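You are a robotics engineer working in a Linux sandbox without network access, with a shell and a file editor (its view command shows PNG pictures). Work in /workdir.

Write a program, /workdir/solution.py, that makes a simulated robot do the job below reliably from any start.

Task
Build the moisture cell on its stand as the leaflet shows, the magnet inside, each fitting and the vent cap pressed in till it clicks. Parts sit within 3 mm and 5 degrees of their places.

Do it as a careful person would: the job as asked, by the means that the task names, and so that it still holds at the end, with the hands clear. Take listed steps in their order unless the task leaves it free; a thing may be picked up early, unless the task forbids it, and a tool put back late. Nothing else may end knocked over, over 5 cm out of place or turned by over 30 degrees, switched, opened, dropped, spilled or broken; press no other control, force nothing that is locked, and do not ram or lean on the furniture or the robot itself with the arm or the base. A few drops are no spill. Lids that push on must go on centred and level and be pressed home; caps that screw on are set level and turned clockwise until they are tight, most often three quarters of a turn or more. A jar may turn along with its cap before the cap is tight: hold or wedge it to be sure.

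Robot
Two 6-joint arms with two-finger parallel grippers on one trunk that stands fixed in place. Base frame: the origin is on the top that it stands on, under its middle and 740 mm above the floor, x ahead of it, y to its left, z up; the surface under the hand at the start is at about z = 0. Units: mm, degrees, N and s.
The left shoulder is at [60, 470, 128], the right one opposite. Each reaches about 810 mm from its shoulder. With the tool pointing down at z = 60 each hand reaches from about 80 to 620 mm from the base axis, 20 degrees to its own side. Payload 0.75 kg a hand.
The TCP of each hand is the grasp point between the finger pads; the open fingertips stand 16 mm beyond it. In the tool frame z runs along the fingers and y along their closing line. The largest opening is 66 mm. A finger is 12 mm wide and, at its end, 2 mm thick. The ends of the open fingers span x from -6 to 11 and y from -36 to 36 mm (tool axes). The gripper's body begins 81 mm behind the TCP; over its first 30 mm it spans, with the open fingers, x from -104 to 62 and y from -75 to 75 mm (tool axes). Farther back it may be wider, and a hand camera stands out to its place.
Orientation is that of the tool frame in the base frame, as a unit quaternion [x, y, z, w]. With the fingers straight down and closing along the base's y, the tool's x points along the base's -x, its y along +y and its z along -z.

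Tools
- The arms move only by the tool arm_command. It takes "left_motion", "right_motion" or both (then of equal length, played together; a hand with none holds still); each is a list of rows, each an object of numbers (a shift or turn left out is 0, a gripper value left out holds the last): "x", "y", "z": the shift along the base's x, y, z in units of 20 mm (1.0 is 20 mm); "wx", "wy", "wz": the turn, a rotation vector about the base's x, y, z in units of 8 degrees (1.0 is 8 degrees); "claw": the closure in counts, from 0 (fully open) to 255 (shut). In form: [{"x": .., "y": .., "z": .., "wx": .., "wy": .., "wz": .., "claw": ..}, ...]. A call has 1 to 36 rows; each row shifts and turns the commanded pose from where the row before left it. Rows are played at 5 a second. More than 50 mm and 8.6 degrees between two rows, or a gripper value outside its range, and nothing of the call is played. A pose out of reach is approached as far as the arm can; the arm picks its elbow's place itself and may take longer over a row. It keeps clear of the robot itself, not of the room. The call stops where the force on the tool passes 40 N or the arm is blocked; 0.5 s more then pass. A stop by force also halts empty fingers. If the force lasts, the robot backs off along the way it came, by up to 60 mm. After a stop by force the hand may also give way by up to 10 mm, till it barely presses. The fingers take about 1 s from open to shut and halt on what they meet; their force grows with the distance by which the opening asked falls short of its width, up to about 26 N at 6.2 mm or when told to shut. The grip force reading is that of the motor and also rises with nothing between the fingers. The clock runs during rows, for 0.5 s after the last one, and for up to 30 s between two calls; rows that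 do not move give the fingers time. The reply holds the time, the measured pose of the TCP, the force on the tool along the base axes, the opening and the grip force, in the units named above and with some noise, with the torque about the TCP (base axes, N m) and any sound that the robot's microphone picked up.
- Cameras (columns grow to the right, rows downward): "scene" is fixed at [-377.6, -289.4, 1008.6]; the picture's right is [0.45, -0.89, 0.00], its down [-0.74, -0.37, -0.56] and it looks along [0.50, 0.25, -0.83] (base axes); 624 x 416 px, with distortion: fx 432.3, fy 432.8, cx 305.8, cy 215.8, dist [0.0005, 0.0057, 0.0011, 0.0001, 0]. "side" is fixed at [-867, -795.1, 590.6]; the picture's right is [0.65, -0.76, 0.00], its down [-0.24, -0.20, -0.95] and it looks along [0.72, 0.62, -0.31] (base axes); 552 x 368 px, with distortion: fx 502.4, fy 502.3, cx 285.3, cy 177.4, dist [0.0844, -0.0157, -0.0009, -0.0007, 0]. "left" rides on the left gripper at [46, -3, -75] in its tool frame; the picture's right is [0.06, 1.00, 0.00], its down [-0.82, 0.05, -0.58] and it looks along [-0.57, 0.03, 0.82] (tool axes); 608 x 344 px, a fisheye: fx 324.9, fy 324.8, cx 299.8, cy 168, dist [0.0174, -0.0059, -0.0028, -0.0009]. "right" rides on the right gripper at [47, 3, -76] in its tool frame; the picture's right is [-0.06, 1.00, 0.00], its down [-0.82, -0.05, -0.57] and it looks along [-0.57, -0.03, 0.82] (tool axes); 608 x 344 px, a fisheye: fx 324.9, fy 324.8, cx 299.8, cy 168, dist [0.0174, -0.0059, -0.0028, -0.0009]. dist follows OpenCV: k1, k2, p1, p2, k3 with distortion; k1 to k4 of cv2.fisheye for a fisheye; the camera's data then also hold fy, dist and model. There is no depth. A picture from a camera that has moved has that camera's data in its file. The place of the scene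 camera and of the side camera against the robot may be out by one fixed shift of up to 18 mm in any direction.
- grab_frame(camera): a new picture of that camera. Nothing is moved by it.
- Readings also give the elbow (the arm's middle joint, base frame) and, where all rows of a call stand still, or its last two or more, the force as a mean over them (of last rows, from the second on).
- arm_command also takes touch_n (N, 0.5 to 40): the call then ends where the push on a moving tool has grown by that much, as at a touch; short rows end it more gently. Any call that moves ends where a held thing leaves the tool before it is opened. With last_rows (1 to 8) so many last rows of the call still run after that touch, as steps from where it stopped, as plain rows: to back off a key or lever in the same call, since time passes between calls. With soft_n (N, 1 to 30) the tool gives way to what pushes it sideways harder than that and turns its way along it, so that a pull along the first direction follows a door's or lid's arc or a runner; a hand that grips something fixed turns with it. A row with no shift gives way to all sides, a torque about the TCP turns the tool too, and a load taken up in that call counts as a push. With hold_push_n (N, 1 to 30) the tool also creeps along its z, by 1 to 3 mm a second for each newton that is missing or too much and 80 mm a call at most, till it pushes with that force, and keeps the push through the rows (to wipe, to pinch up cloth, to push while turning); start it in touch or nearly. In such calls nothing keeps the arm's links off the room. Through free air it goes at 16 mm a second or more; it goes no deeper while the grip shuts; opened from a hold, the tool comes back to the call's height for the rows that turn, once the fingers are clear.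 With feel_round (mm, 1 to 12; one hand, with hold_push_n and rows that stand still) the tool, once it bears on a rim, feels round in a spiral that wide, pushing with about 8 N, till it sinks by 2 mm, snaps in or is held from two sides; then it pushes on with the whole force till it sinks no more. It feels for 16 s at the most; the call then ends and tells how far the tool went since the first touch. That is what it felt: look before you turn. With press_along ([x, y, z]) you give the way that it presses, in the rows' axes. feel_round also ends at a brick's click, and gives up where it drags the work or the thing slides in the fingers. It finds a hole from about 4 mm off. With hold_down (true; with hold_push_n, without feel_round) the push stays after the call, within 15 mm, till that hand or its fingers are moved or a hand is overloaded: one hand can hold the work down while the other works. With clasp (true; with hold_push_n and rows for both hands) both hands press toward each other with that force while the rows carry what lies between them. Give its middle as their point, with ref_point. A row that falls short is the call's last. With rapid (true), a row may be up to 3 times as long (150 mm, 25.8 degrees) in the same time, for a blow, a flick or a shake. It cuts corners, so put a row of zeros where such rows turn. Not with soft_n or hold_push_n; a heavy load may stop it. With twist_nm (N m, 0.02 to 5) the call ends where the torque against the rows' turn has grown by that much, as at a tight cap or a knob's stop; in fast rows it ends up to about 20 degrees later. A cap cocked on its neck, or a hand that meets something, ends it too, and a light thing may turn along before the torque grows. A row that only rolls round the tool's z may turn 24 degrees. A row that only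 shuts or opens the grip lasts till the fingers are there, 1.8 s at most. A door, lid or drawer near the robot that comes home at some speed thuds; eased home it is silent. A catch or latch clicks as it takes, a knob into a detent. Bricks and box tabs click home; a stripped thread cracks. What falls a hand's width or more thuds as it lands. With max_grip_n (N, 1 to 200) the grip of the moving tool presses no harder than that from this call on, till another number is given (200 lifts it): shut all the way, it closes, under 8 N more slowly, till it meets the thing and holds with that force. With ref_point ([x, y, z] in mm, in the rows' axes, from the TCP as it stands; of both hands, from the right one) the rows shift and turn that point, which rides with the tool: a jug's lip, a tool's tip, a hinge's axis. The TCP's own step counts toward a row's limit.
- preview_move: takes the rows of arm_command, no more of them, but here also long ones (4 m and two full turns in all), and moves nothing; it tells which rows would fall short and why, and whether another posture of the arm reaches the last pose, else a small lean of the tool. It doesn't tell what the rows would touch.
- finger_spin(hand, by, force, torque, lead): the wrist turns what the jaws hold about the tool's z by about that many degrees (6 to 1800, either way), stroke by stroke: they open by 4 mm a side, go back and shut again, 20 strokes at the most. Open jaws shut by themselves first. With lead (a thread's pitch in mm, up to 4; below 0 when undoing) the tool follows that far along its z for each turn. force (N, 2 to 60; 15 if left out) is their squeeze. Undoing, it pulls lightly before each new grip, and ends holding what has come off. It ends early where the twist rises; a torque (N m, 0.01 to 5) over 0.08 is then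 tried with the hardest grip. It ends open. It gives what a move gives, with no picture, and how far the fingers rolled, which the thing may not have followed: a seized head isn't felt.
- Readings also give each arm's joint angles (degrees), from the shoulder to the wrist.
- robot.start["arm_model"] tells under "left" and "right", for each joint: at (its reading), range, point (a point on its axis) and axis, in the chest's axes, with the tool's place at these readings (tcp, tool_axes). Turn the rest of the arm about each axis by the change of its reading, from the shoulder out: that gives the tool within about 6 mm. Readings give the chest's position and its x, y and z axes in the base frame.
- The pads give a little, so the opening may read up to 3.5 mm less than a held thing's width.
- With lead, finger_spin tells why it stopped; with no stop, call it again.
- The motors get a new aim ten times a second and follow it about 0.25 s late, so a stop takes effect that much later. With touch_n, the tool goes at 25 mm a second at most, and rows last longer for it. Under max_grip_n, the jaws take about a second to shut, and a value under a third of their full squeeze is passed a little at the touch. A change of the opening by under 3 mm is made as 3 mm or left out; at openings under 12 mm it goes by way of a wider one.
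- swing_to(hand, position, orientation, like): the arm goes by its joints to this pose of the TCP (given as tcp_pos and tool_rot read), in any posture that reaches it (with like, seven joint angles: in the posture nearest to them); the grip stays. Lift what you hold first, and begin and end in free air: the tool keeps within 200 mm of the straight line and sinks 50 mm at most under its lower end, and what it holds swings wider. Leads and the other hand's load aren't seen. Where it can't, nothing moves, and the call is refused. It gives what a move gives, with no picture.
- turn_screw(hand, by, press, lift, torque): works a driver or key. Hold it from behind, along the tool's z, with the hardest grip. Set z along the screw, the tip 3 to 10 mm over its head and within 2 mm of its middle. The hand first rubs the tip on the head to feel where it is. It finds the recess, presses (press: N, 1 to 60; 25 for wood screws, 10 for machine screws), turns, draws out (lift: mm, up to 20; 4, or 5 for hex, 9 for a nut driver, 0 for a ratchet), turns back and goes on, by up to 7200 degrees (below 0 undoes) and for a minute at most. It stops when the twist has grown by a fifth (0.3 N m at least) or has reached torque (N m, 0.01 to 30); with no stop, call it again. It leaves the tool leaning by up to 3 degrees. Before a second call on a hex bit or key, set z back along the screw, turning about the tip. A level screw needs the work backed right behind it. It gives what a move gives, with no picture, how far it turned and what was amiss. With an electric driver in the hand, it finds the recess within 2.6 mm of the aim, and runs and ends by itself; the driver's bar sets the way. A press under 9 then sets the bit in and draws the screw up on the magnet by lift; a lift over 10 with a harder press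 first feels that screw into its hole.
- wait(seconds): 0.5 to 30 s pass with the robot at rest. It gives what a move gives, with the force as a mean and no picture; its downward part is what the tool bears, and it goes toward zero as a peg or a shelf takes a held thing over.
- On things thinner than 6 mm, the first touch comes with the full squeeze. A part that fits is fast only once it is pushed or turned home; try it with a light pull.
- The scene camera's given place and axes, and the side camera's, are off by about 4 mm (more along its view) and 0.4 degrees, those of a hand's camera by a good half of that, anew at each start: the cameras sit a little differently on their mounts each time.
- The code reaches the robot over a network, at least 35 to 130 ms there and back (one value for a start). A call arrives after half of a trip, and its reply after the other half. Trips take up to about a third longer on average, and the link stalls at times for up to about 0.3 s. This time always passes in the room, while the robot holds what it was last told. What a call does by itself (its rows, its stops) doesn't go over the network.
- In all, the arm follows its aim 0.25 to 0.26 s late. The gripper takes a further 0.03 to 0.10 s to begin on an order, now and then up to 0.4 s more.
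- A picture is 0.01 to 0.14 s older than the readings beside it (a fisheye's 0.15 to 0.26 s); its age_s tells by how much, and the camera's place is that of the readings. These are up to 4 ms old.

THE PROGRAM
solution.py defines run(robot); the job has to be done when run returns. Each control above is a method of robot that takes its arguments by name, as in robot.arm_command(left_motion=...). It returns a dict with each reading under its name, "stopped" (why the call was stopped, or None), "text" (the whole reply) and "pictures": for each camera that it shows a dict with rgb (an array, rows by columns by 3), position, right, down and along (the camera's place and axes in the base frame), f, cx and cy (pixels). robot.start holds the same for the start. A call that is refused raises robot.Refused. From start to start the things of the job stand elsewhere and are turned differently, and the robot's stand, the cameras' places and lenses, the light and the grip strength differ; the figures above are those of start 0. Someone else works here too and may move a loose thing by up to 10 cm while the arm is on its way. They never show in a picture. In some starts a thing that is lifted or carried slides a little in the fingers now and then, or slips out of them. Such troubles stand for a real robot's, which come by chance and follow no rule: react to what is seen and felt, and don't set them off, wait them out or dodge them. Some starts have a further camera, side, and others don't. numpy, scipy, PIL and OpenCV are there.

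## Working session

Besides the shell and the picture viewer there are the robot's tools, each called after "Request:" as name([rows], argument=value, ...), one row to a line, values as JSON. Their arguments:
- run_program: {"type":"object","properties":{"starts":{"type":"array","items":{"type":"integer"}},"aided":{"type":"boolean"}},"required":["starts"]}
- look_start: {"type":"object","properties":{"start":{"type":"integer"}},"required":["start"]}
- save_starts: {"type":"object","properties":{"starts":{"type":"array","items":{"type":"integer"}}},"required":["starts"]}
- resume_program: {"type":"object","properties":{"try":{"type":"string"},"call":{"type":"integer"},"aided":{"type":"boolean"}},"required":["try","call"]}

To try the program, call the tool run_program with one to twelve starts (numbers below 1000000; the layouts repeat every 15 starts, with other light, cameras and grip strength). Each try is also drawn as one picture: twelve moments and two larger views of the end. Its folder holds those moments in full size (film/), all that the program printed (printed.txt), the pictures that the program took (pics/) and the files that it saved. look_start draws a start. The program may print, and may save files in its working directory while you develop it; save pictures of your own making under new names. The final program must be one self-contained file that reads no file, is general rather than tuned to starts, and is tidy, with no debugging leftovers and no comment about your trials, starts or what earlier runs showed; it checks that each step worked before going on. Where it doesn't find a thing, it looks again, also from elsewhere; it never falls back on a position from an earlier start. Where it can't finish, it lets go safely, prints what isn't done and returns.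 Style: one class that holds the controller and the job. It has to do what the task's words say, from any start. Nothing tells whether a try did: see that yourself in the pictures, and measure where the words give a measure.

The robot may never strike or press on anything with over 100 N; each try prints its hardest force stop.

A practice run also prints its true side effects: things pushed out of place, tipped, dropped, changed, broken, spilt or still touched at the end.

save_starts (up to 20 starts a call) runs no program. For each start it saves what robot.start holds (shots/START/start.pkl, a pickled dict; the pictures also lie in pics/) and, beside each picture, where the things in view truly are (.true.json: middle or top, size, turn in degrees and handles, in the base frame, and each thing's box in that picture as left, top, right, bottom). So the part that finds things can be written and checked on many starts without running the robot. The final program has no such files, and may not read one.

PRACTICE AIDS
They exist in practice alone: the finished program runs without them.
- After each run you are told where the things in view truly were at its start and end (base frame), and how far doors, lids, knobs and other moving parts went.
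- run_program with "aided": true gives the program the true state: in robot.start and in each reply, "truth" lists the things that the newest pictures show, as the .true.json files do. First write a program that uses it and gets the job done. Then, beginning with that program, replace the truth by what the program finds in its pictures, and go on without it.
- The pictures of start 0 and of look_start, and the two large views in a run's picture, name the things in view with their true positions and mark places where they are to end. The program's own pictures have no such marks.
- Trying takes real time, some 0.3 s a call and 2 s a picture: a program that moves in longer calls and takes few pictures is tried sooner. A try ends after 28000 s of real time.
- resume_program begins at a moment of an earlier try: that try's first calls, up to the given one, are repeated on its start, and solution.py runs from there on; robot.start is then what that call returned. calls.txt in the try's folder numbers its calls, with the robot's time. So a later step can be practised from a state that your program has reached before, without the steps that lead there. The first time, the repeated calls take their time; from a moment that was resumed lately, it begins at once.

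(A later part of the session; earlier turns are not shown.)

```bash
cd /workdir; cat src/c_*.py
```

```text
# ---------------------------------------------------------------- the things
# The stand's frame lies on the bench under the middle of its ring, x toward the rod.

DECK = 62.0
STAND_LOW, STAND_HIGH = (-65, -60, 3), (95, 60, DECK)
STAND_MIDDLE = (15, 0, 52, 0, 0, 0)
ROD_X, ROD_TOP = 68.0, 189.0


def point(x, y, z):
    return np.array([x, y, z], float)


def stand_shape(eye):
    return np.vstack([
        box_outline(STAND_LOW, STAND_HIGH, 5, eye, 14),
        rim(UP * 76, 38, eye, 'far', 24, -1), rim(UP * DECK, 38, eye, 'near', 24, -1),
        rim(UP * DECK, 31, eye, 'far', 16, 1, 0.65), rim(UP * 73, 31, eye, 'near', 16, 1, 0.65),
        rim(point(ROD_X, 0, 138.5), 10, eye, 'near', 8, -1, 0.7),
        flanks(point(ROD_X, 0, 64), 5, 23, eye, 6, -1)])


def finger_shape(opening):
    """The edges of both fingers as the hand's camera sees them, in the tool's frame."""
    parts = []
    for s in (-1, 1):
        near, far, back, inner = (point(x, s * (y + opening / 2), z) for x, y, z in (
            (8.4, 0, 15.6), (-1.9, -0.1, 15.3), (14.1, 16, -16.4), (-16.8, 4, -26.4)))
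        parts += [edge(near, back, (-1, -s, -1), 14), edge(near, far, (0, s, -1), 6),
                  edge(far, inner, (1, s, 0), 14)]
    return lambda eye: np.vstack(parts)


def finger_body(opening, side):
    """Points on the edges of one finger, in the tool's frame."""
    levels = np.array([16, 11, 5, -2, -10, -20, -30, -42, -60, -80], float)
    x0, x1, thick = (np.interp(-levels, [-16, 14, 42, 80], v) for v in (
        (-3, -12, -22, -22), (9, 14, 20, 20), (2, 17, 30, 30)))
    return np.vstack([np.c_[x, side * (opening / 2 + y), levels]
                      for x in (x0, (x0 + x1) / 2, x1) for y in (0 * thick, thick)])


def grid_points(xs, ys, zs):
    return np.stack(np.meshgrid(xs, ys, zs), -1).reshape(-1, 3).astype(float)


HAND_BODY = np.vstack([
    grid_points(np.linspace(-40, 62, 7), np.linspace(-75, 75, 10), (-81,)),
    grid_points((-40, 10, 62), np.linspace(-75, 75, 10), (-96, -111)),
    grid_points((-104, -88, -72, -56), (-35, -17, 0, 17, 35), (-81, -115, -150)),
    grid_points((-40, 0, 45), (-45, -15, 15, 45), (-135, -160, -185, -210, -235)),
    grid_points((40, 60), (-12, 12), (-68,))])


# The vessel's and the lid's frames lie under their middles, the lid's x toward its eye.
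# A fitting's and the cap's frames lie at the shoulder between head and plug.

LID_TOP, LID_SEAT = 19.0, 141.0
RACK_TOP, RACK_PITCH = 92.0, 37.7
HOLDER_TOP, SOCKET = 12.0, point(35, 0, 22)
PLUG = 12.0


def fitting(port, slot, head, below, hue=None, radius=8.0, stem=2.0):
    """A fitting: its port in the lid, its slot in the rack, its head's height and its length below that."""
    return SimpleNamespace(
        port=point(*(16.26 * np.array(port)), LID_TOP), slot=point(slot * RACK_PITCH, 0, RACK_TOP),
        head=head, below=below, hue=hue, radius=radius,
        shape=tube_shape if hue is None else lambda eye: head_shape(eye, radius - 0.25, head),
        body=[(radius, 0, head), (6, -PLUG, 0)] + [(stem, -below, -PLUG)] * (below > PLUG))


def fallen_shape(name):
    """The outline of a fitting or of the cap that lies on its side or stands on its head."""
    body, coloured = PARTS[name].body, name in FITTINGS and PARTS[name].hue is not None
    layers = [COLOUR if coloured else GREY, COLOUR if coloured and name != 'platinum electrode' else GREY, GREY]

    def end(eye, z, radius, outward, layer):
        rows = rim(UP * z, radius - 0.5, eye, 'far' if (eye[2] - z) * outward > 0 else 'near', 8, 1, 0.6, layer)
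        rows[:, 3:6] += UP * outward
        return rows

    def shape(eye):
        radius, _, top = body[0]
        if unit(eye)[2] < -0.75:
            return np.vstack([rim(UP * 0, radius, eye, 'far', 14, layer=layers[0]), end(eye, top, radius, 1, layers[0])])
        sides = [flanks(UP * (low + 1), r - 0.2, high - low - 2, eye, 3 + int((high - low) / 6), 1, layer)
                 for (r, low, high), layer in zip(body, layers)]
        return np.vstack(sides + [end(eye, top, radius, 1, layers[0]),
                                  end(eye, body[-1][1], body[-1][0], -1, layers[len(body) - 1])])
    return shape


def head_shape(eye, radius, height):
    parts = [flanks(UP, radius, height - 3, eye, 8, 1, COLOUR),
             rim(UP * 0, radius, eye, 'near' if eye[2] > 0 else 'far', 10, 1, 0.8, COLOUR),
             rim(UP * height, radius - 0.8, eye, 'far' if eye[2] > height else 'near', 10, 1, 0.7, COLOUR)]
    if unit(eye - UP * height)[2] > 0.3:
        parts.append(rim(UP * height, 4, eye, 'all', 16, -1, layer=COLOUR))
    return np.vstack(parts)


def tube_shape(eye):
    """The drying tube's glass rim."""
    return np.vstack([rim(UP * 84, radius, eye, 'all', 24, layer=EITHER) for radius in (11, 9)])


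def cell_shape(filled):
    """The lid on the vessel: the rings round its empty ports and the tops of the fittings in the others."""
    def shape(eye):
        parts = [rim(UP * LID_TOP, 45, eye, 'far', 16, layer=EITHER)]
        for name in FITTINGS:
            part = PARTS[name]
            layer = GREY if part.hue is None else COLOUR
            if name not in filled:
                parts += [rim(part.port + UP * 0.4, radius, eye, 'all', 16, sign, layer=layer)
                          for radius, sign in ((9.5, 1), (7.6, -1))]
            elif part.hue is not None:
                parts.append(rim(part.port + UP * part.head, 4, eye, 'all', 12, -1, layer=COLOUR))
        return np.vstack(parts)
    return shape


def vessel_shape(eye, layer=GREY):
    return np.vstack([rim(UP * 87, 42, eye, 'all', 60, layer=layer), rim(UP * 87, 36.5, eye, 'all', 48, -1, layer=layer)])


def shape_at_stand(name):
    """The outline of a part where it is seen against the bright stand."""
    return {'vessel': lambda eye: vessel_shape(eye, EITHER), 'lid': cell_shape(())}.get(name, PARTS[name].shape)


def lid_shape(eye):
    boss = point(ROD_X, 0, 0)
    disc = np.vstack([rim(UP * LID_TOP, 45, eye, 'far', 36, 1, 0.95), rim(UP * 7, 45, eye, 'near', 30, 1, 0.9)])
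    ear = np.vstack([rim(boss + UP * 27, 12, eye, 'far', 14), rim(boss + UP * 7, 12, eye, 'near', 10)])
    parts = [disc[(disc[:, 0] < 0) | (abs(disc[:, 1]) > 15)], ear[ear[:, 0] > ROD_X - 6],
             rim(boss + UP * 27, 6, eye, 'near', 6, -1, 0.7)]
    for name in FITTINGS:
        port = PARTS[name].port
        parts.append(rim(port - UP * 0.7, 6.6, eye, 'near', 6, -1, 0.7))
        if name in ('septum stopper', 'dosing tip', 'platinum electrode'):
            parts.append(rim(port, 9.3, eye, 'all', 10, 1, layer=COLOUR))
    return np.vstack(parts)


def cap_shape(eye):
    return np.vstack([rim(UP * 15, 11.3, eye, 'far', 14), rim(UP * 0.5, 11.8, eye, 'near', 12),
                      flanks(UP, 11.9, 13, eye, 3), rim(UP * 15, 1.3, eye, 'all', 8, -1)])


def magnet_shape(eye):
    along = unit(np.array([1, 0, 0]) - unit(eye) * unit(eye)[0])
    across = np.cross(unit(eye), along)
    parts = []
    for s in (-1, 1):
        angles = np.radians(np.linspace(-65, 65, 6))[:, None]
        radial = s * np.cos(angles) * along + np.sin(angles) * across
        end, side = point(11.2, 0, 0), 4.3 * s * across
        parts += [edge(side - end, side + end, side / 4.3, 9),
                  outline(s * end + 4.3 * radial, radial, np.cross(unit(eye), radial))]
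    return np.vstack(parts)


def level_rectangle(half_length, half_width, z, count):
    """The edges of a level top that is brighter than what is round it."""
    return box_outline((-half_length, -half_width, z - 0.01), (half_length, half_width, z), 0, UP * 1e4, count)


def holder_shape(eye):
    """The dark plate for the small parts, and the hole of the socket on it."""
    return np.vstack([level_rectangle(60, 25, HOLDER_TOP, 14), rim(SOCKET, 8.6, eye, 'all', 24, -1)])


def rack_shape(names):
    """The rack with those of the coloured fittings that still stand in it."""
    def shape(eye):
        parts = [box_outline((-105, -35, RACK_TOP - 5), (105, 35, RACK_TOP), 0, eye, 12)]
        for part in (PARTS[name] for name in names if PARTS[name].hue is not None):
            parts.append(part.shape(eye - part.slot) + np.r_[part.slot, np.zeros(7)])
        return np.vstack(parts)
    return shape


PARTS = {
    'vessel': SimpleNamespace(shape=vessel_shape, body=[(31, 0, 55), (41, 55, 86)]),
    'magnet': SimpleNamespace(shape=magnet_shape, body=[(15, -4, 4)]),
    'lid': SimpleNamespace(shape=lid_shape, body=[(34, 0, 7), (45, 7, LID_TOP)]),
    'septum stopper': fitting((0, 0), -1, 20, 12, hue=0),
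    'dosing tip': fitting((-1, 1), 2, 34, 62, hue=135),
    'drain tip': fitting((-1, -1), 0, 34, 74, hue=48),
    'platinum electrode': fitting((1, 1), -2, 52, 66, hue=220, stem=3.0),
    'drying tube': fitting((1, -1), 1, 84, 12, radius=11.0),
    'vent cap': SimpleNamespace(shape=cap_shape, body=[(12, 0, 15), (7.5, -8, 0)]),
}
FITTINGS = [name for name, part in PARTS.items() if hasattr(part, 'port')]


def shape_of(name, pose, racked):
    """The outline of a thing in the way that it stands or lies."""
    if name == 'rack':
        return rack_shape(racked)
    return fallen_shape(name) if stance_of(pose) else PARTS[name].shape


def rest_of(name, tilt):
    """The height of a thing's frame over what it stands or lies on."""
    if name not in PARTS:
        return 0.0
    body = PARTS[name].body
    return {0: -min(bottom for _, bottom, _ in body), 90: body[0][0], 180: body[0][2]}[tilt]


def middle_of(name, pose):
    """The place on a thing at which to look."""
    heights = {'rack': RACK_TOP, 'vessel': 87, 'lid': LID_TOP, 'magnet': 0, 'drying tube': 36 if stance_of(pose) else 84}
    return apply(pose, UP * heights[name] if name in heights else UP * PARTS[name].body[0][2] / 2)


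def resting(name, place, yaw, tilt, level=0.0):
    """The pose of a thing that rests at a level with its middle over a place."""
    pose = upright(UP * (level + rest_of(name, tilt)), yaw, tilt)
    return shifted(pose, (place - middle_of(name, pose)) * [1, 1, 0])


def turns_of(name, tilt):
    """The yaws at which a thing looks different."""
    if name == 'magnet':
        return range(0, 180, 12)
    return range(0, 360, 8) if name in ('lid', 'rack') or tilt == 90 else (0,)


def tilts_of(name):
    """The ways in which a loose thing may be found on the bench."""
    return (0, 90, 180) if name in ('septum stopper', 'vent cap') else (90,) if name in FITTINGS else (0,)


def freedom(name, pose, across, up, yaw):
    """The expected errors of a resting thing's place, height and yaw, as shifts and turns in its own axes."""
    vertical = abs(pose[2, :3]) > 0.7
    return np.r_[np.where(vertical, up, across), vertical * yaw * (len(turns_of(name, stance_of(pose))) > 1)]


def alike(pose, other, name):
    """Whether two poses of a thing are much the same."""
    axis = 0 if name in ('lid', 'rack') else 2
    return length(pose[:3, 3] - other[:3, 3]) < 6 and pose[:3, axis] @ other[:3, axis] > 0.98


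def hull_of(name):
    """Points on a thing's surface, in its own frame."""
    if name == 'magnet':
        return grid_points((-14, -7, 0, 7, 14), (-3, 3), (-3, 3))
    if name == 'holder':
        return grid_points(range(-60, 61, 10), (-25, -12, 0, 12, 25), (6,))
    rings = [(0, *cylinder) for cylinder in PARTS[name].body] + [(ROD_X, 12, 7, 27)] * (name == 'lid')
    return np.vstack([rim(point(x, 0, z), radius, UP, 'all', 4 + int(radius / 2))[:, :3]
                      for x, radius, bottom, top in rings
                      for z in np.linspace(bottom, top, 2 + int((top - bottom) / 20))])


def colour_spots(view, hue):
    """Pixels at the middles of the larger patches of a colour."""
    hsv = cv2.cvtColor(view.rgb, cv2.COLOR_RGB2HSV)
    mask = (abs(wrapped(hsv[..., 0] - hue)) < 22) & (hsv[..., 1] > 0.4) & (view.layers[COLOUR] > 35)
    _, _, stats, middles = cv2.connectedComponentsWithStats(mask.astype(np.uint8) * view.free)
    return [middles[k] for k in 1 + np.argsort(-stats[1:, cv2.CC_STAT_AREA])[:4]
            if stats[k, cv2.CC_STAT_AREA] > 30]


def bright_spots(view, z, least, most):
    """Poses at height z of bright patches of a given area in mm2, x along their length."""
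    grey, found = view.layers[GREY], []
    for level in (0.35, 0.5, 0.75):
        dark, bright = np.percentile(grey[view.free > 0], (15, 99.95))
        mask = (grey > dark + level * (bright - dark)).astype(np.uint8) * view.free
        count, labels, stats, middles = cv2.connectedComponentsWithStats(mask)
        for k in range(1, count):
            place = at_height(view, middles[k], z)
            area = stats[k, cv2.CC_STAT_AREA] * (length(place - view.pose[:3, 3]) / view.focal[0]) ** 2
            on_bench = BENCH[0] < place[0] < BENCH[1] and BENCH[2] < place[1] < BENCH[3]
            if least < area < most and on_bench and all(length(place - p[:3, 3]) > 4 for p in found):
                points = at_height(view, np.argwhere(labels == k)[:, ::-1], z)[:, :2]
                found.append(upright(place, bearing(np.linalg.eigh(np.cov(points.T))[1][:, 1])))
    return found


def rack_guesses(view):
    """Poses of the rack that two coloured heads in a view suggest."""
    heads = [(part.slot[0], at_height(view, pixel, RACK_TOP + part.head / 2))
             for part in (PARTS[name] for name in FITTINGS) if part.hue is not None
             for pixel in colour_spots(view, part.hue)]
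    return [upright((a - unit((b - a) * [1, 1, 0]) * along_a) * [1, 1, 0], bearing(b - a))
            for along_a, a in heads for along_b, b in heads
            if along_b > along_a and abs(length((b - a)[:2]) - (along_b - along_a)) < 8]


def on_level(view, name, pose, like):
    """The pose, set level and moved along the line of sight to the height of another."""
    middle = at_height(view, project(view, middle_of(name, pose)), middle_of(name, like)[2])
    return shifted(levelled(pose), middle - middle_of(name, levelled(pose)))


def best_turned(view, name, place, tilt, level, reach):
    """The resting pose near a place at which a part's outline best fits a view."""
    guesses = [resting(name, place, yaw, tilt, level) for yaw in turns_of(name, tilt)]
    return on_level(view, name, align(view, shape_of(name, guesses[0], ()), guesses, reach), guesses[0])


def guesses_for(view, name):
    """Poses at which a view may show a thing on the bench, or a small part on the holder, the stand or the rack."""
    if name == 'vessel':
        return [upright(place) for place in circles([view], 87, (42, -36.5), 2)]
    if name == 'lid':
        return [best_turned(view, name, place, 0, 0, 4) for place in circles([view], 14, (45,), 2)]
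    if name == 'magnet':
        return [on_level(view, name, pose, upright(UP * z)) for pose in bright_spots(view, 4, 90, 450) for z in (4, 16)]
    if name == 'vent cap':
        return [best_turned(view, name, pose[:3, 3], tilt, 0, 4)
                for pose in bright_spots(view, 14, 220, 950) for tilt in tilts_of(name)]
    if name == 'drying tube':
        return [best_turned(view, name, pose[:3, 3], 90, 0, 12) for pose in bright_spots(view, 11, 500, 2600)]
    if name in FITTINGS:
        return [best_turned(view, name, at_height(view, pixel, level + 8), tilt, level, 10)
                for pixel in colour_spots(view, PARTS[name].hue)[:2]
                for level in (0, DECK, RACK_TOP) for tilt in tilts_of(name)]
    top = level_rectangle(105, 35, RACK_TOP, 60)
    return rack_guesses(view) or [pose @ upright((0, 0, 0), yaw) for yaw in (0, 180)
                                  for pose in spotted([view], top, range(0, 180, 4), 2, 3.0)]


def find_leaflet(views):
    """The leaflet's pose, from its foot and the sides of its base; None if the views do not show it."""
    rows = np.vstack([edge((0, -250, 2), (0, 250, 2), (-1, 0, 0), 160)]
                     + [edge((0, y, 2), (120, y, 2), (0, np.sign(y), 0), 40) for y in (-210, 210)])
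    found = spotted(views, rows, np.arange(-40, 40, 1.5), 1, 3.0)
    return found[0] if found else None


def find_holder(views):
    """The pose of the holder for the small parts; None if the views do not show it."""
    for guess in spotted(views, level_rectangle(60, 25, HOLDER_TOP, 40), range(0, 180, 3), 2, floor=1.0):
        middle = apply(guess, UP * HOLDER_TOP)
        near = sorted((view for view in views if shown(view, project(view, middle))),
                      key=lambda view: length(view.pose[:3, 3] - middle))[:4]
        fits = [fit(near, holder_shape, guess @ upright((0, 0, 0), yaw), (4, 4, 0, 0, 0, 4), (5, 3, 2), 3)
                for yaw in (0, 180) if near]
        say('  holder', [(f.pose[:2, 3], round(bearing(f.pose[:3, 0])), round(f.match, 2), round(f.sight, 2)) for f in fits])
        if fits and max(seen.match for seen in fits) > 0.5:
            return max(fits, key=lambda seen: seen.match).pose
    return None


def support(views, shape, pose):
    """How strongly some views show a shape at a pose: matching edge points count for it, missing ones against."""
    total = 0.0
    for view in views:
        seen = trace(view, shape, pose, 2.5, 14)
        if seen.visible > 0.3 * seen.total:
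            total += (len(seen.points) - 0.4 * seen.visible) / seen.total
    return total


# ---------------------------------------------------------------- room
# An obstacle is a function that gives the distances of points from its surface.

def block(pose, low, high):
    middle, half = np.add(low, high) / 2, np.subtract(high, low) / 2
    into = inverse(pose)

    def distance(points):
        out = abs(apply(into, points) - middle) - half
        return np.linalg.norm(np.maximum(out, 0), axis=-1) + np.minimum(out.max(-1), 0)
    return distance


def post(pose, radius, bottom, top, bore=-1e3):
    into = inverse(pose)

    def distance(points):
        p = apply(into, points)
        out = np.hypot(p[:, 0], p[:, 1])
        side, ends = np.maximum(out - radius, bore - out), np.maximum(bottom - p[:, 2], p[:, 2] - top)
        return np.hypot(np.maximum(side, 0), np.maximum(ends, 0)) + np.minimum(np.maximum(side, ends), 0)
    return distance


def octagon(pose, half, top):
    squares = [block(pose @ upright((0, 0, 0), yaw), (-half, -half, 0), (half, half, top)) for yaw in (0, 45)]
    return lambda points: np.maximum(squares[0](points), squares[1](points))


def bar(start, end, radius):
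    start, way = np.array(start, float), np.subtract(end, start)

    def distance(points):
        share = np.clip((points - start) @ way / (way @ way), 0, 1)
        return np.linalg.norm(points - start - share[:, None] * way, axis=1) - radius
    return distance


def arm_obstacles(arm):
    elbow, wrist, _ = links(arm, arm.joints + arm.offsets)
    tool = true_pose(arm, arm.joints)
    return [bar(arm.shoulder, elbow, 60), bar(elbow, wrist, 50), bar(wrist, apply(tool, UP * -100), 55),
            block(tool, (-104, -75, -150), (62, 75, -75)), block(tool, (-20, -55, -80), (20, 55, 16))]


def fixed_obstacles(arms):
    """The robot's mast and the feet of its arms."""
    found = [post(frame(), 55, 0, 110), bar((0, 0, 60), (-110, 0, 600), 28),
             block(frame(), (-200, -80, 560), (30, 80, 800))]
    for arm in arms:
        foot = upright(arm.shoulder * [1, 1, 0])
        found += [octagon(foot, 104, 22), post(foot, 57, 0, 200), block(foot, (-200, -55, 0), (0, 55, 80))]
    return found


def guard_gap(arm, q, opening):
    """How far a hand is from the zone round its arm's foot into which the robot itself will not move it."""
    foot = arm.shoulder * [1, 1, 0]
    balls = [(x, side * y, z) for x, y, z in ((4, opening / 2 + 9, -9), (-5, 16, -118)) for side in (-1, 1)]
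    return (bar(foot + UP * 8, foot + UP * 17, 112)(apply(forward(arm, q), balls)) - (20, 20, 82, 82)).min()


def stand_obstacles(pose):
    rod = nudged(pose, (ROD_X, 0, 0, 0, 0, 0))
    return [block(pose, STAND_LOW, STAND_HIGH), post(pose, 38, DECK, 76),
            post(rod, 5, DECK, ROD_TOP), post(rod, 10, 138, 148)]


def thing_obstacles(name, pose):
    if name == 'stand':
        return stand_obstacles(pose)
    if name == 'rack':
        return [block(pose, (-105, -35, 0), (105, 35, RACK_TOP))]
    if name == 'leaflet':
        return [block(nudged(pose, (0, 0, 0, 0, 30, 0)), (-3, -215, 0), (30, 215, 310)),
                block(pose, (140, -215, 0), (200, 215, 265)), block(pose, (0, -215, 0), (200, 215, 8))]
    if name == 'holder':
        return [block(pose, (-58.5, -23.5, 0), (58.5, 23.5, HOLDER_TOP))]
    if name == 'socket':
        pegs = [post(pose @ frame((x, y, 0)), 1.5, 0, HOLDER_TOP + 4) for x in (-36, -16) for y in (-6, 6)]
        return pegs + [post(pose @ frame(SOCKET), 12, -SOCKET[2], 0)]
    if name == 'vessel':
        return [post(pose, 31, 0, 62, 27.5), post(pose, 36, 62, 74, 30), post(pose, 41, 74, 86, 33.5)]
    if name == 'magnet':
        return [bar(apply(pose, (-11, 0, 0)), apply(pose, (11, 0, 0)), 4)]
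    found = [post(pose, *cylinder) for cylinder in PARTS[name].body]
    return found + [post(nudged(pose, (ROD_X, 0, 0, 0, 0, 0)), 12, 7, 27)] * (name == 'lid')


# ---------------------------------------------------------------- grips

PAD_X = 3.0
PADS = point(PAD_X, 0, 12)
HOVER = 14.0        # the open fingers come straight down from this height
EMPTY = 2.0         # shut fingers that read less than this hold nothing
REGRIP = -3.0       # a part whose hold rates lower than this for setting it in is set down and taken anew
ASIDES = ((0, 0), (0, 1.3), (0, -1.3), (1.3, 0), (-1.3, 0), (0, 2.6), (0, -2.6))


def pinch(place, heading, lean, depth):
    """The tool pose whose pads meet at a place, depth mm beyond the TCP."""
    return nudged(tool_at(place, heading, lean), (-PAD_X, 0, -depth, 0, 0, 0))


def tip_drop(lean, depth):
    """How far the fingers' lowest corner lies under the place where their pads meet."""
    return 6 * abs(np.sin(np.radians(lean))) + (16 - depth) * np.cos(np.radians(lean))


def grip(tool, width, opening, cost):
    """A way to hold a thing: the tool's pose in its frame, the width held, the opening to come with, a cost."""
    return SimpleNamespace(tool=tool, width=width, opening=opening, cost=cost)


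def drags_of(name):
    """Ways to hold the lid or the holder that do for sliding it over the bench."""
    if name == 'lid':
        return [grip(pinch((ROD_X, 0, 20.5 + tip_drop(lean, 13)), heading, lean, 13), 24, 38, lean / 5)
                for lean in (0, 15, 30) for heading in range(0, 360, 30)]
    return [grip(pinch((x, 0, 3 + tip_drop(lean, 13)), heading, lean, 13), 50, 64, lean / 5 + abs(x) / 6)
            for x in (-48, -24, 0, 52) for lean in (0, 15, 30) for heading in (0, 180)]


def grips_of(name, tilt):
    """Ways to take a part that stands, lies or is turned over."""
    radius, _, top = PARTS[name].body[0]
    if tilt == 90:
        return [grip(pinch((0, 0, max(top - 11, top * 0.65)), 180 * (lean < 0), lean, 12.5), 2 * radius,
                     2 * radius + 13, (abs(lean) - 50) / 4 + 4 * (lean > 0)) for lean in (-52, -62, -75, -90, 58, 72, 90)]
    if tilt == 180:
        return [grip(pinch((0, 0, top - 10.5), 0, lean, 12), 2 * radius, 2 * radius + 13, 0) for lean in (138, 144)]
    if name == 'vessel':
        return [grip(pinch((0, side * 39, 85.5), 0, lean, 10), 5.7, 30, abs(lean) / 8)
                for lean in (0, 12, 24, 36) for side in (-1, 1)]
    if name == 'lid':
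        return [grip(pinch((ROD_X, 0, 20.5 + tip_drop(lean, 13)), heading, lean, 13), 24, 40, abs(lean) / 5)
                for lean in (0, 10, 18, 26, 34, -12, -26) for heading in (-90, 90)]
    if name == 'magnet':
        ways = [(0, heading, 8, 24, abs(heading) / 4) for heading in (0, -18, 18, -32, 32)]
        ways += [(aside, 90 + skew, 30, 40, 4 + 2 * abs(aside) + abs(skew) / 3)
                 for aside in (0, -2, 2) for skew in (0, -9, 9)]
        return [grip(pinch((0, aside, tip_drop(lean, 14) - 3), heading, lean, 14), width, opening, cost + abs(lean) / 5)
                for lean in (0, 12, 24, 34, -12) for aside, heading, width, opening, cost in ways]
    if name == 'vent cap':
        return [grip(pinch((0, 0, 9), 0, lean, 11), 24, 40, abs(lean - 15) / 8) for lean in (0, 15, 28, 38, 48)]
    return [grip(pinch((0, 0, max(top - 11, 14)), 0, lean, 9), 2 * radius, 2 * radius + 13, abs(lean - 15) / 8)
            for lean in (0, 15, 28, 38, 48)]


def yaws_of(name, tilt):
    """The turns about the upright that leave a part as it is."""
    return (0,) if tilt == 90 else {'lid': (0,), 'magnet': (0, 180)}.get(name, range(0, 360, 10))


def backed(pose, distance):
    """A tool pose drawn back along the fingers."""
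    return nudged(pose, (0, 0, -distance, 0, 0, 0))


def rise_of(name):
    """How far a part has to be raised from its seat to be free of it."""
    return PARTS[name].below + 12 if name in FITTINGS else {'vessel': 24, 'magnet': 52, 'lid': 50}.get(name, 20)


def poses_round(name, tool):
    """The tool's poses on its way to and from a part, and with the part."""
    return [backed(tool, 55), backed(tool, 25), tool] + [
        shifted(tool, UP * height) for height in (HOVER / 2, HOVER, rise_of(name) * 0.6, rise_of(name))]


PLAIN = [(UP * 0, 10, 5, 0)]       # as entries_of, for a part that is only set down


def entries_of(name):
    """The narrow places on a part's way down into its seat.

    Each has the point that has to find its way in and three heights of the part over its seat:
    where that starts, where it is through at the latest, and how far to go.
    """
    if name in FITTINGS:
        below = PARTS[name].below
        return [(-UP * below, below, below - 4.5, below - 9)] * (below > PLUG) + [(-UP * PLUG, PLUG, 7.5, 3)]
    return {'vessel': [(UP * 0, 14, 2.5, -1)], 'magnet': PLAIN, 'vent cap': [(UP * -8, 8, 5.2, 2.5)],
            'lid': [(point(ROD_X, 0, 7), 41, 35.5, 30), (UP * 0, 7, 3, -0.5)]}[name]
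```

```bash
cd /workdir; cat src/d_*.py src/e_*.py
```

```text
class CellBuilder:
    """Controls the two arms and does the job."""

    def __init__(self, robot):
        self.robot = robot
        self.arms = {side: make_arm(side, robot.start) for side in ('left', 'right')}
        self.things = {}
        self.hints = {}
        self.views = []
        self.done = []
        self.in_rack = list(FITTINGS)
        self.failures = []
        self.slid = []
        self.reply = None
        self.clicks = 0
        self.note(robot.start)
        for arm in self.arms.values():
            arm.aim = arm.read.copy()
            reported = make_view(robot.start['pictures'][arm.side]).pose
            arm.eye_shift = reported[:3, 3] - (arm.read @ CAMERA_IN_TOOL[arm.side])[:3, 3]

    # ------------------------------------------------------------ readings

    def note(self, reply):
        """Takes over the readings of a reply."""
        self.reply = reply
        self.clicks += any(word in str(reply.get('heard')) for word in ('snap', 'click'))
        for side, arm in self.arms.items():
            arm.read = frame(reply[side + '_tcp_pos'], Rotation.from_quat(reply[side + '_tool_rot']).as_matrix())
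            angles = np.array(reply[side + '_joint angles'], float)[JOINTS] * arm.signs
            exact = backward(arm, arm.read, 1 if angles[4] > 0 else -1)
            arm.joints = exact if exact is not None and abs(exact - angles).max() < 2 else angles
            arm.opening = reply[side + '_opening']

    def where(self, arm):
        """The true pose of an arm's tool."""
        return corrected(arm, arm.joints, arm.read)

    def other(self, arm):
        return self.arms['left' if arm.side == 'right' else 'right']

    def look(self, arm):
        """A new view from an arm's camera."""
        view = make_view(self.robot.grab_frame(camera=arm.side)['pictures'][arm.side])
        view.arm, view.joints, view.reported = arm, arm.joints, shifted(view.pose, -arm.eye_shift)
        view.pose = nudged(corrected(arm, view.joints, view.reported), arm.mount)
        for side in (-1, 1):
            hide(view, apply(self.where(arm), finger_body(arm.opening, side)), 8)
        return view

    # ------------------------------------------------------------ motion

    def play(self, arm, aims, rest=1, claw=None, **options):
        """Leads the commanded pose through the aims; tells whether all rows were played."""
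        rows, last = [], arm.aim
        for aim in aims:
            shift, spin = aim[:3, 3] - last[:3, 3], turn_of(aim[:3, :3] @ last[:3, :3].T)
            count = int(max(length(shift) / 48, length(spin) / 8.4)) + 1
            values = np.r_[shift / 20, spin / 8] / count
            rows += [dict(zip(('x', 'y', 'z', 'wx', 'wy', 'wz'), map(float, values))) for _ in range(count)]
            last = aim
        rows += [{'x': 0.0} for _ in range(rest)]
        if claw is not None:
            rows[0]['claw'] = claw
        arm.aim = last
        for first in range(0, len(rows), 36):
            self.note(self.robot.arm_command(**{arm.side + '_motion': rows[first:first + 36]}, **options))
            if self.reply['stopped']:
                arm.aim = forward(arm, arm.joints + lead(arm, arm.joints))
                return False
        return True

    def follow(self, arm, path, learn=True, **options):
        """Moves through joint readings, each commanded ahead by the joint's sag and friction."""
        aims, last = [], arm.joints
        for q in path:
            going = abs(q - last) > 0.1
            arm.way, last = np.where(going, np.sign(q - last), arm.way), np.where(going, q, last)
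            aims.append(forward(arm, q + lead(arm, q)))
        done = self.play(arm, aims, **options)
        if done and learn:
            arm.lag = np.clip(arm.lag + 0.7 * np.clip(path[-1] - arm.joints, -2, 2), -2.5, 2.5)
        return done

    def line(self, arm, start, end, step):
        """Joint readings along a straight way of the tool; None if it leaves the arm's reach."""
        twist = twist_between(start, end)
        count = int(1.57 * max(length(twist[:3]) / step, length(twist[3:]) / min(step / 3, 7))) + 2
        path = [joints_for(arm, nudged(start, share * twist), 1.0) for share in eased(count)]
        if any(q is None for q in path) or abs(np.diff(path, axis=0)).max() > 60:
            return None
        return path

    def move(self, arm, pose, step=15, **options):
        """Moves the tool along a straight line, by at most step mm a row."""
        path = self.line(arm, self.where(arm), pose, step)
        return path is not None and self.follow(arm, path, **options)

    def settle(self, arm, pose):
        """Brings the tool, in free air, closer to a pose that it is near to; tells whether nothing stopped it."""
        goal = joints_for(arm, pose, 0.5)
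        for _ in range(4):
            miss = twist_between(pose, self.where(arm))
            if goal is None or (length(miss[:3]) < 1.5 and length(miss[3:]) < 1.0):
                break
            if not self.follow(arm, [goal]):
                return False
        return True

    def creep(self, arm, spot, target, drop=0.0):
        """One small step: down by drop, and by the wrist, which sticks least, to bring a spot over a target."""
        slopes = levers(arm, arm.joints, spot)[:2]
        miss = (target - apply(self.where(arm), spot))[:2]
        ease = np.array([0.005, 0, 0, 1, 1, 0])
        step = ease * (slopes.T @ np.linalg.solve((slopes * ease) @ slopes.T + 0.1 * np.eye(2), miss))
        step = np.clip(0.7 * step, -1.5, 1.5) * (length(miss) > 0.3)
        step[5] = -step[3] * np.cos(np.radians(arm.joints[4]))
        step += backward(arm, shifted(arm.read, -UP * drop)) - arm.joints
        before = lead(arm, arm.joints)
        arm.way = np.where(abs(step) > 0.06, np.sign(step), arm.way)
        return self.play(arm, [forward(arm, backward(arm, arm.aim) + step + lead(arm, arm.joints) - before)])

    def steer(self, arm, spot, target, within=0.5):
        """Brings a spot that rides with the tool over a target."""
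        for _ in range(6):
            if length((target - apply(self.where(arm), spot))[:2]) < within:
                break
            self.creep(arm, spot, target)

    def lower(self, arm, spot, goal, step=1.5):
        """Lowers a spot in small steered steps till it is at the goal, rests or clicks; gives its height over it."""
        heights = [apply(self.where(arm), spot)[2] - goal[2]]
        patience, clicks = int(np.ceil(6 / step)), self.clicks
        while heights[-1] > 0.6 and (len(heights) <= patience + 1 or heights[-1 - patience] - heights[-1] > 1.2):
            played = self.creep(arm, spot, goal, min(step, heights[-1] + 1))
            heights.append(apply(self.where(arm), spot)[2] - goal[2])
            say('       low', 10 * (apply(self.where(arm), spot) - goal), np.array(self.reply[arm.side + '_ft_force']))
            if not played or self.clicks > clicks:
                break
        return heights[-1]

    def push(self, arm, spot, forces):
        """Presses straight down at a spot with rising force till something clicks, then eases off."""
        base, clicks, last = backward(arm, arm.aim), self.clicks, 0
        give = -np.degrees(levers(arm, arm.joints, spot)[2]) / 1000 / STIFFNESS
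        for force in forces:
            played = self.play(arm, [forward(arm, base + give * f) for f in np.linspace(last, force, 4)[1:]], rest=2)
            say('       push', force, apply(self.where(arm), spot), np.array(self.reply[arm.side + '_ft_force']))
            if not played:
                return
            last = force
            if self.clicks > clicks:
                break
        self.play(arm, [forward(arm, base + give * f) for f in np.linspace(last, 0, 4)[1:]])

    def open_to(self, arm, opening, **options):
        """Sets the fingers' opening; 0 grips with the full force."""
        if opening == 0 or abs(opening - arm.opening) > 2:
            self.play(arm, [], rest=4, claw=int(round(255 * (1 - min(opening, 66) / 66))), **options)

    # ------------------------------------------------------------ keeping clear

    def obstacles(self, arm):
        """What an arm has to keep clear of, by name; what has not been seen yet is allowed for broadly."""
        found = {name: thing_obstacles(name, pose) for name, pose in self.things.items() if name != arm.load}
        found['bench'] = [lambda points: points[:, 2]]
        found['robot'] = fixed_obstacles(self.arms.values())
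        found['other arm'] = arm_obstacles(self.other(arm))
        found.setdefault('rack', [block(frame(), (-100, -430, 0), (400, 430, 200))])
        found.setdefault('leaflet', [block(frame(), (350, -100, 0), (700, 650, 270))])
        return found

    def clearance(self, arm, path, opening=None, load=None, ignore=(), under=()):
        """For each set of joint readings, how far the hand and its load stay from all obstacles.

        The fingers may come close to the tops of the things named in under.
        """
        opening = arm.opening if opening is None else opening
        hand = np.vstack([HAND_BODY, finger_body(opening, -1), finger_body(opening, 1)]
                         + ([] if load is None else [load]))
        points, own = [], []
        for q in path:
            elbow, wrist, tool = links(arm, q + arm.offsets)
            placed = apply(tool, hand)
            points.append(np.vstack([placed, np.linspace(elbow, wrist, 6) - UP * 45]) + arm.shift)
            own.append(min(bar(arm.shoulder, elbow, 50)(placed).min(), guard_gap(arm, q, opening)))
        flat = np.vstack(points)
        nearest = np.min([obstacle(flat + UP * 12 * (name in under))
                          for name, group in self.obstacles(arm).items() if name not in ignore
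                          for obstacle in group], 0)
        return np.minimum(nearest.reshape(len(path), -1).min(1), own)

    def swing(self, arm, start, end, step):
        """Joint readings from one posture evenly to another."""
        span = sum(length(a[:3, 3] - b[:3, 3]) for a, b in (
            (forward(arm, start), forward(arm, (start + end) / 2)),
            (forward(arm, (start + end) / 2), forward(arm, end))))
        count = int(1.57 * max(span / step, abs(end - start).max() / 7)) + 2
        return [start + (end - start) * share for share in eased(count)]

    def routes(self, arm, goal, step):
        """Ways to a posture, the low and short ones first."""
        start, end = self.where(arm), true_pose(arm, goal)
        yield self.swing(arm, arm.joints, goal, step)
        for height in range(100, 420, 30):
            if height > min(start[2, 3], end[2, 3]) + 10:
                tops = [shifted(p, UP * max(height - p[2, 3], 0)) for p in (start, end)]
                rise, fall = self.line(arm, start, tops[0], step), self.line(arm, tops[1], end, step)
                if rise and fall:
                    yield rise + self.swing(arm, rise[-1], fall[0], step) + fall
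        dice = np.random.default_rng(0)
        for size in np.linspace(0.2, 1, 150):
            out, back = (dice.uniform((-90 * size, -90 * size, 0), (90 * size, 90 * size, 170)) for _ in range(2))
            rise = self.line(arm, start, shifted(start, out), step) or [arm.joints]
            fall = self.line(arm, shifted(end, back), end, step) or [goal]
            via = (rise[-1] + fall[0]) / 2 + dice.uniform(0, size) * dice.normal(size=6) * (25, 20, 20, 25, 20, 40)
            via = np.clip(via, np.maximum(arm.low + 5, (-170, -90, 30, -170, 15, -170)), arm.high - 5)
            yield rise + self.swing(arm, rise[-1], via, step) + self.swing(arm, via, fall[0], step) + fall

    def travel(self, arm, pose):
        """Takes the hand to a pose by a way that keeps clear of everything; tells whether it got there.

        Where no way is wide, it takes a narrow one slowly.
        """
        goal = joints_for(arm, pose)
        if goal is None:
            return False
        load = None if arm.load is None else apply(arm.grasp, hull_of(arm.load))
        ends = self.clearance(arm, [arm.joints, goal], load=load)
        for margin, widening, step in ((15, 0.15, 40 if load is None else 25), (7, 0.03, 15)):
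            for path in self.routes(arm, goal, step):
                places = np.array([forward(arm, q)[:3, 3] for q in [arm.joints] + path])
                gone = np.cumsum(np.linalg.norm(np.diff(places, axis=0), axis=1))
                needed = np.minimum(ends[0] + widening * gone, ends[1] + widening * (gone[-1] - gone))
                if np.all(self.clearance(arm, path, load=load) > np.minimum(needed, margin) - 2):
                    return self.follow(arm, path, rest=2)
        return False

    def park(self, arm):
        """Takes a hand out of the other's way."""
        pose = tool_at(arm.shoulder + (190, 0, 200), 0, 0)
        return length(self.where(arm)[:3, 3] - pose[:3, 3]) < 20 or self.travel(arm, pose)

    def viewpoint(self, arm, target, distance, heading, lean, off_axis=28.0):
        """The tool pose whose camera sees the target this far away and this far off the fingers' line."""
        pose = tool_at(target, heading, lean)
        in_tool = CAMERA_IN_TOOL[arm.side][:3, 3] + distance * about_y(-off_axis)[:, 2]
        return shifted(pose, -pose[:3, :3] @ in_tool)

    def go_and_look(self, arm, poses, margin=20.0):
        """Looks from the first of the poses that is free; None if none is."""
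        for pose in poses:
            q = joints_for(arm, pose, 6)
            if q is not None and self.clearance(arm, [q])[0] > margin and self.travel(arm, pose):
                return self.look(arm)
        return None

    # ------------------------------------------------------------ calibration

    def sight_stand(self, view, guess, reach):
        """The stand's pose as this view shows it, or None."""
        eye = view.pose[:3, 3]
        guesses = [frame(eye + (guess[:3, 3] - eye) * scale, turn(unit(guess[:3, 3] - eye) * roll) @ guess[:3, :3])
                   for scale in (0.96, 1, 1.04) for roll in (-4, -2, 0, 2, 4)]
        found = fit([view], stand_shape, align(view, stand_shape, guesses, reach),
                    (40, 40, 40, 12, 12, 12), (8, 5, 3, 2, 2))
        return found.pose if found.match > 0.55 and found.sight > 0.6 else None

    def find_stand(self, arm):
        """Looks over the bench till it sees the stand and notes its rough pose; tells whether it did."""
        for y in (0, 120, -120, 240, -240):
            target = point(150, y, 60)
            heading = bearing(target - arm.shoulder)
            view = self.go_and_look(arm, (self.viewpoint(arm, target, d, heading, 10) for d in (380, 430)))
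            for middle in circles([view], 74, (-38, 31), 4) if view else ():
                guess = align(view, stand_shape, [upright(middle, yaw) for yaw in range(0, 360, 6)], 12)
                pose = self.sight_stand(view, guess, 8)
                if pose is not None:
                    ring = at_height(view, project(view, apply(pose, UP * DECK)), DECK)
                    self.things['stand'] = upright(ring * [1, 1, 0], bearing(pose[:3, 0]))
                    return True
        self.park(arm)
        return False

    def calibrate(self, arm):
        """Looks at the stand from several postures, to learn the errors of the arm and of its camera."""
        target = apply(self.things['stand'], (15, 0, 60))
        views = []
        for swing, lean, off_axis in ((0, 0, 32), (-35, -12, 36), (-65, 5, 28), (-35, 25, 20), (0, 35, 18),
                                      (35, 25, 20), (65, 5, 28), (35, -12, 36), (0, 15, 20)):
            heading = bearing(target - arm.shoulder)
            view = self.go_and_look(arm, (
                self.viewpoint(arm, target, d, heading + share * swing, lean + more, off_axis)
                for share in (1, 0.7, 0.4) for more in (0, 10, 20) for d in range(240, 440, 20)))
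            if view is not None:
                views.append(view)
                self.learn_from(arm, view, 50 if len(arm.sightings) < 3 else 16)
        if len(arm.sightings) < 4:
            return False
        self.learn_fingers(arm, views)
        self.views += views
        self.dev_cal(arm, views)
        return True

    def learn_from(self, arm, view, reach):
        """Adds a view of the stand to an arm's sightings."""
        seen = self.sight_stand(view, self.things['stand'], reach)
        if seen is not None:
            arm.sightings.append((view.joints, view.reported, inverse(view.pose) @ nudged(seen, STAND_MIDDLE)))
            self.fit_errors()

    def learn_fingers(self, arm, views):
        """Finds the fingertips in the mean of an arm's pictures, in which all else is blurred."""
        mean = SimpleNamespace(**vars(views[0]))
        mean.layers, mean.free = np.mean([v.layers for v in views], 0), np.ones_like(mean.free)
        mean.pose = nudged(CAMERA_IN_TOOL[arm.side], arm.mount)
        shape = finger_shape(arm.opening)
        guess = align(mean, shape, [frame(mean.pose[:3, 2] * d) for d in (-4, -2, 0, 2, 4)], 14, 1)
        found = fit([mean], shape, frame(guess[:3, 3]), (5, 5, 5, 0, 0, 0), (4, 3, 2, 2), 1.5, frame())
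        self.dev_fing = (found.pose[:3, 3], found.match)
        if found.match > 0.55 and length(found.pose[:3, 3]) < 6:
            arm.fingertips = apply(inverse(mean.pose) @ found.pose, UP * 16)
            self.fit_errors()

    def fit_errors(self):
        """Fits the stand's place and both arms' joint offsets, base shifts and camera mounts to all sightings."""
        arms = list(self.arms.values())
        spread = np.r_[1e3, 1e3, 1e3, np.tile(np.r_[1.5, 1, 1, 3, 3, 3, 3, 3, 3, 2.5, 2.5, 4.5, 0.3, 0.3, 0.3], 2)]

        def misses(x):
            self.things['stand'] = upright((x[0], x[1], 0), x[2])
            middle, found = nudged(self.things['stand'], STAND_MIDDLE), []
            for arm, errors in zip(arms, x[3:].reshape(2, 15)):
                arm.offsets, arm.shift, arm.mount = errors[:6], errors[6:9], errors[9:]
                found += [twist_between(middle, nudged(corrected(arm, q, reported), arm.mount) @ relative)
                          / np.repeat((0.4, 0.2), 3) for q, reported, relative in arm.sightings]
            for arm in arms:
                if arm.fingertips is not None:
                    camera = nudged(CAMERA_IN_TOOL[arm.side], arm.mount)
                    found.append((apply(camera, arm.fingertips) - UP * 16) / (0.3, 0.2, 0.5))
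            return np.concatenate(found)

        stand = self.things['stand']
        start = np.r_[stand[:2, 3], bearing(stand[:3, 0]),
                      np.ravel([np.r_[arm.offsets, arm.shift, arm.mount] for arm in arms])]
        self.dev_res = misses(improved(misses, start, spread, (50, 10, 4, 2.5, 2.5)))
```

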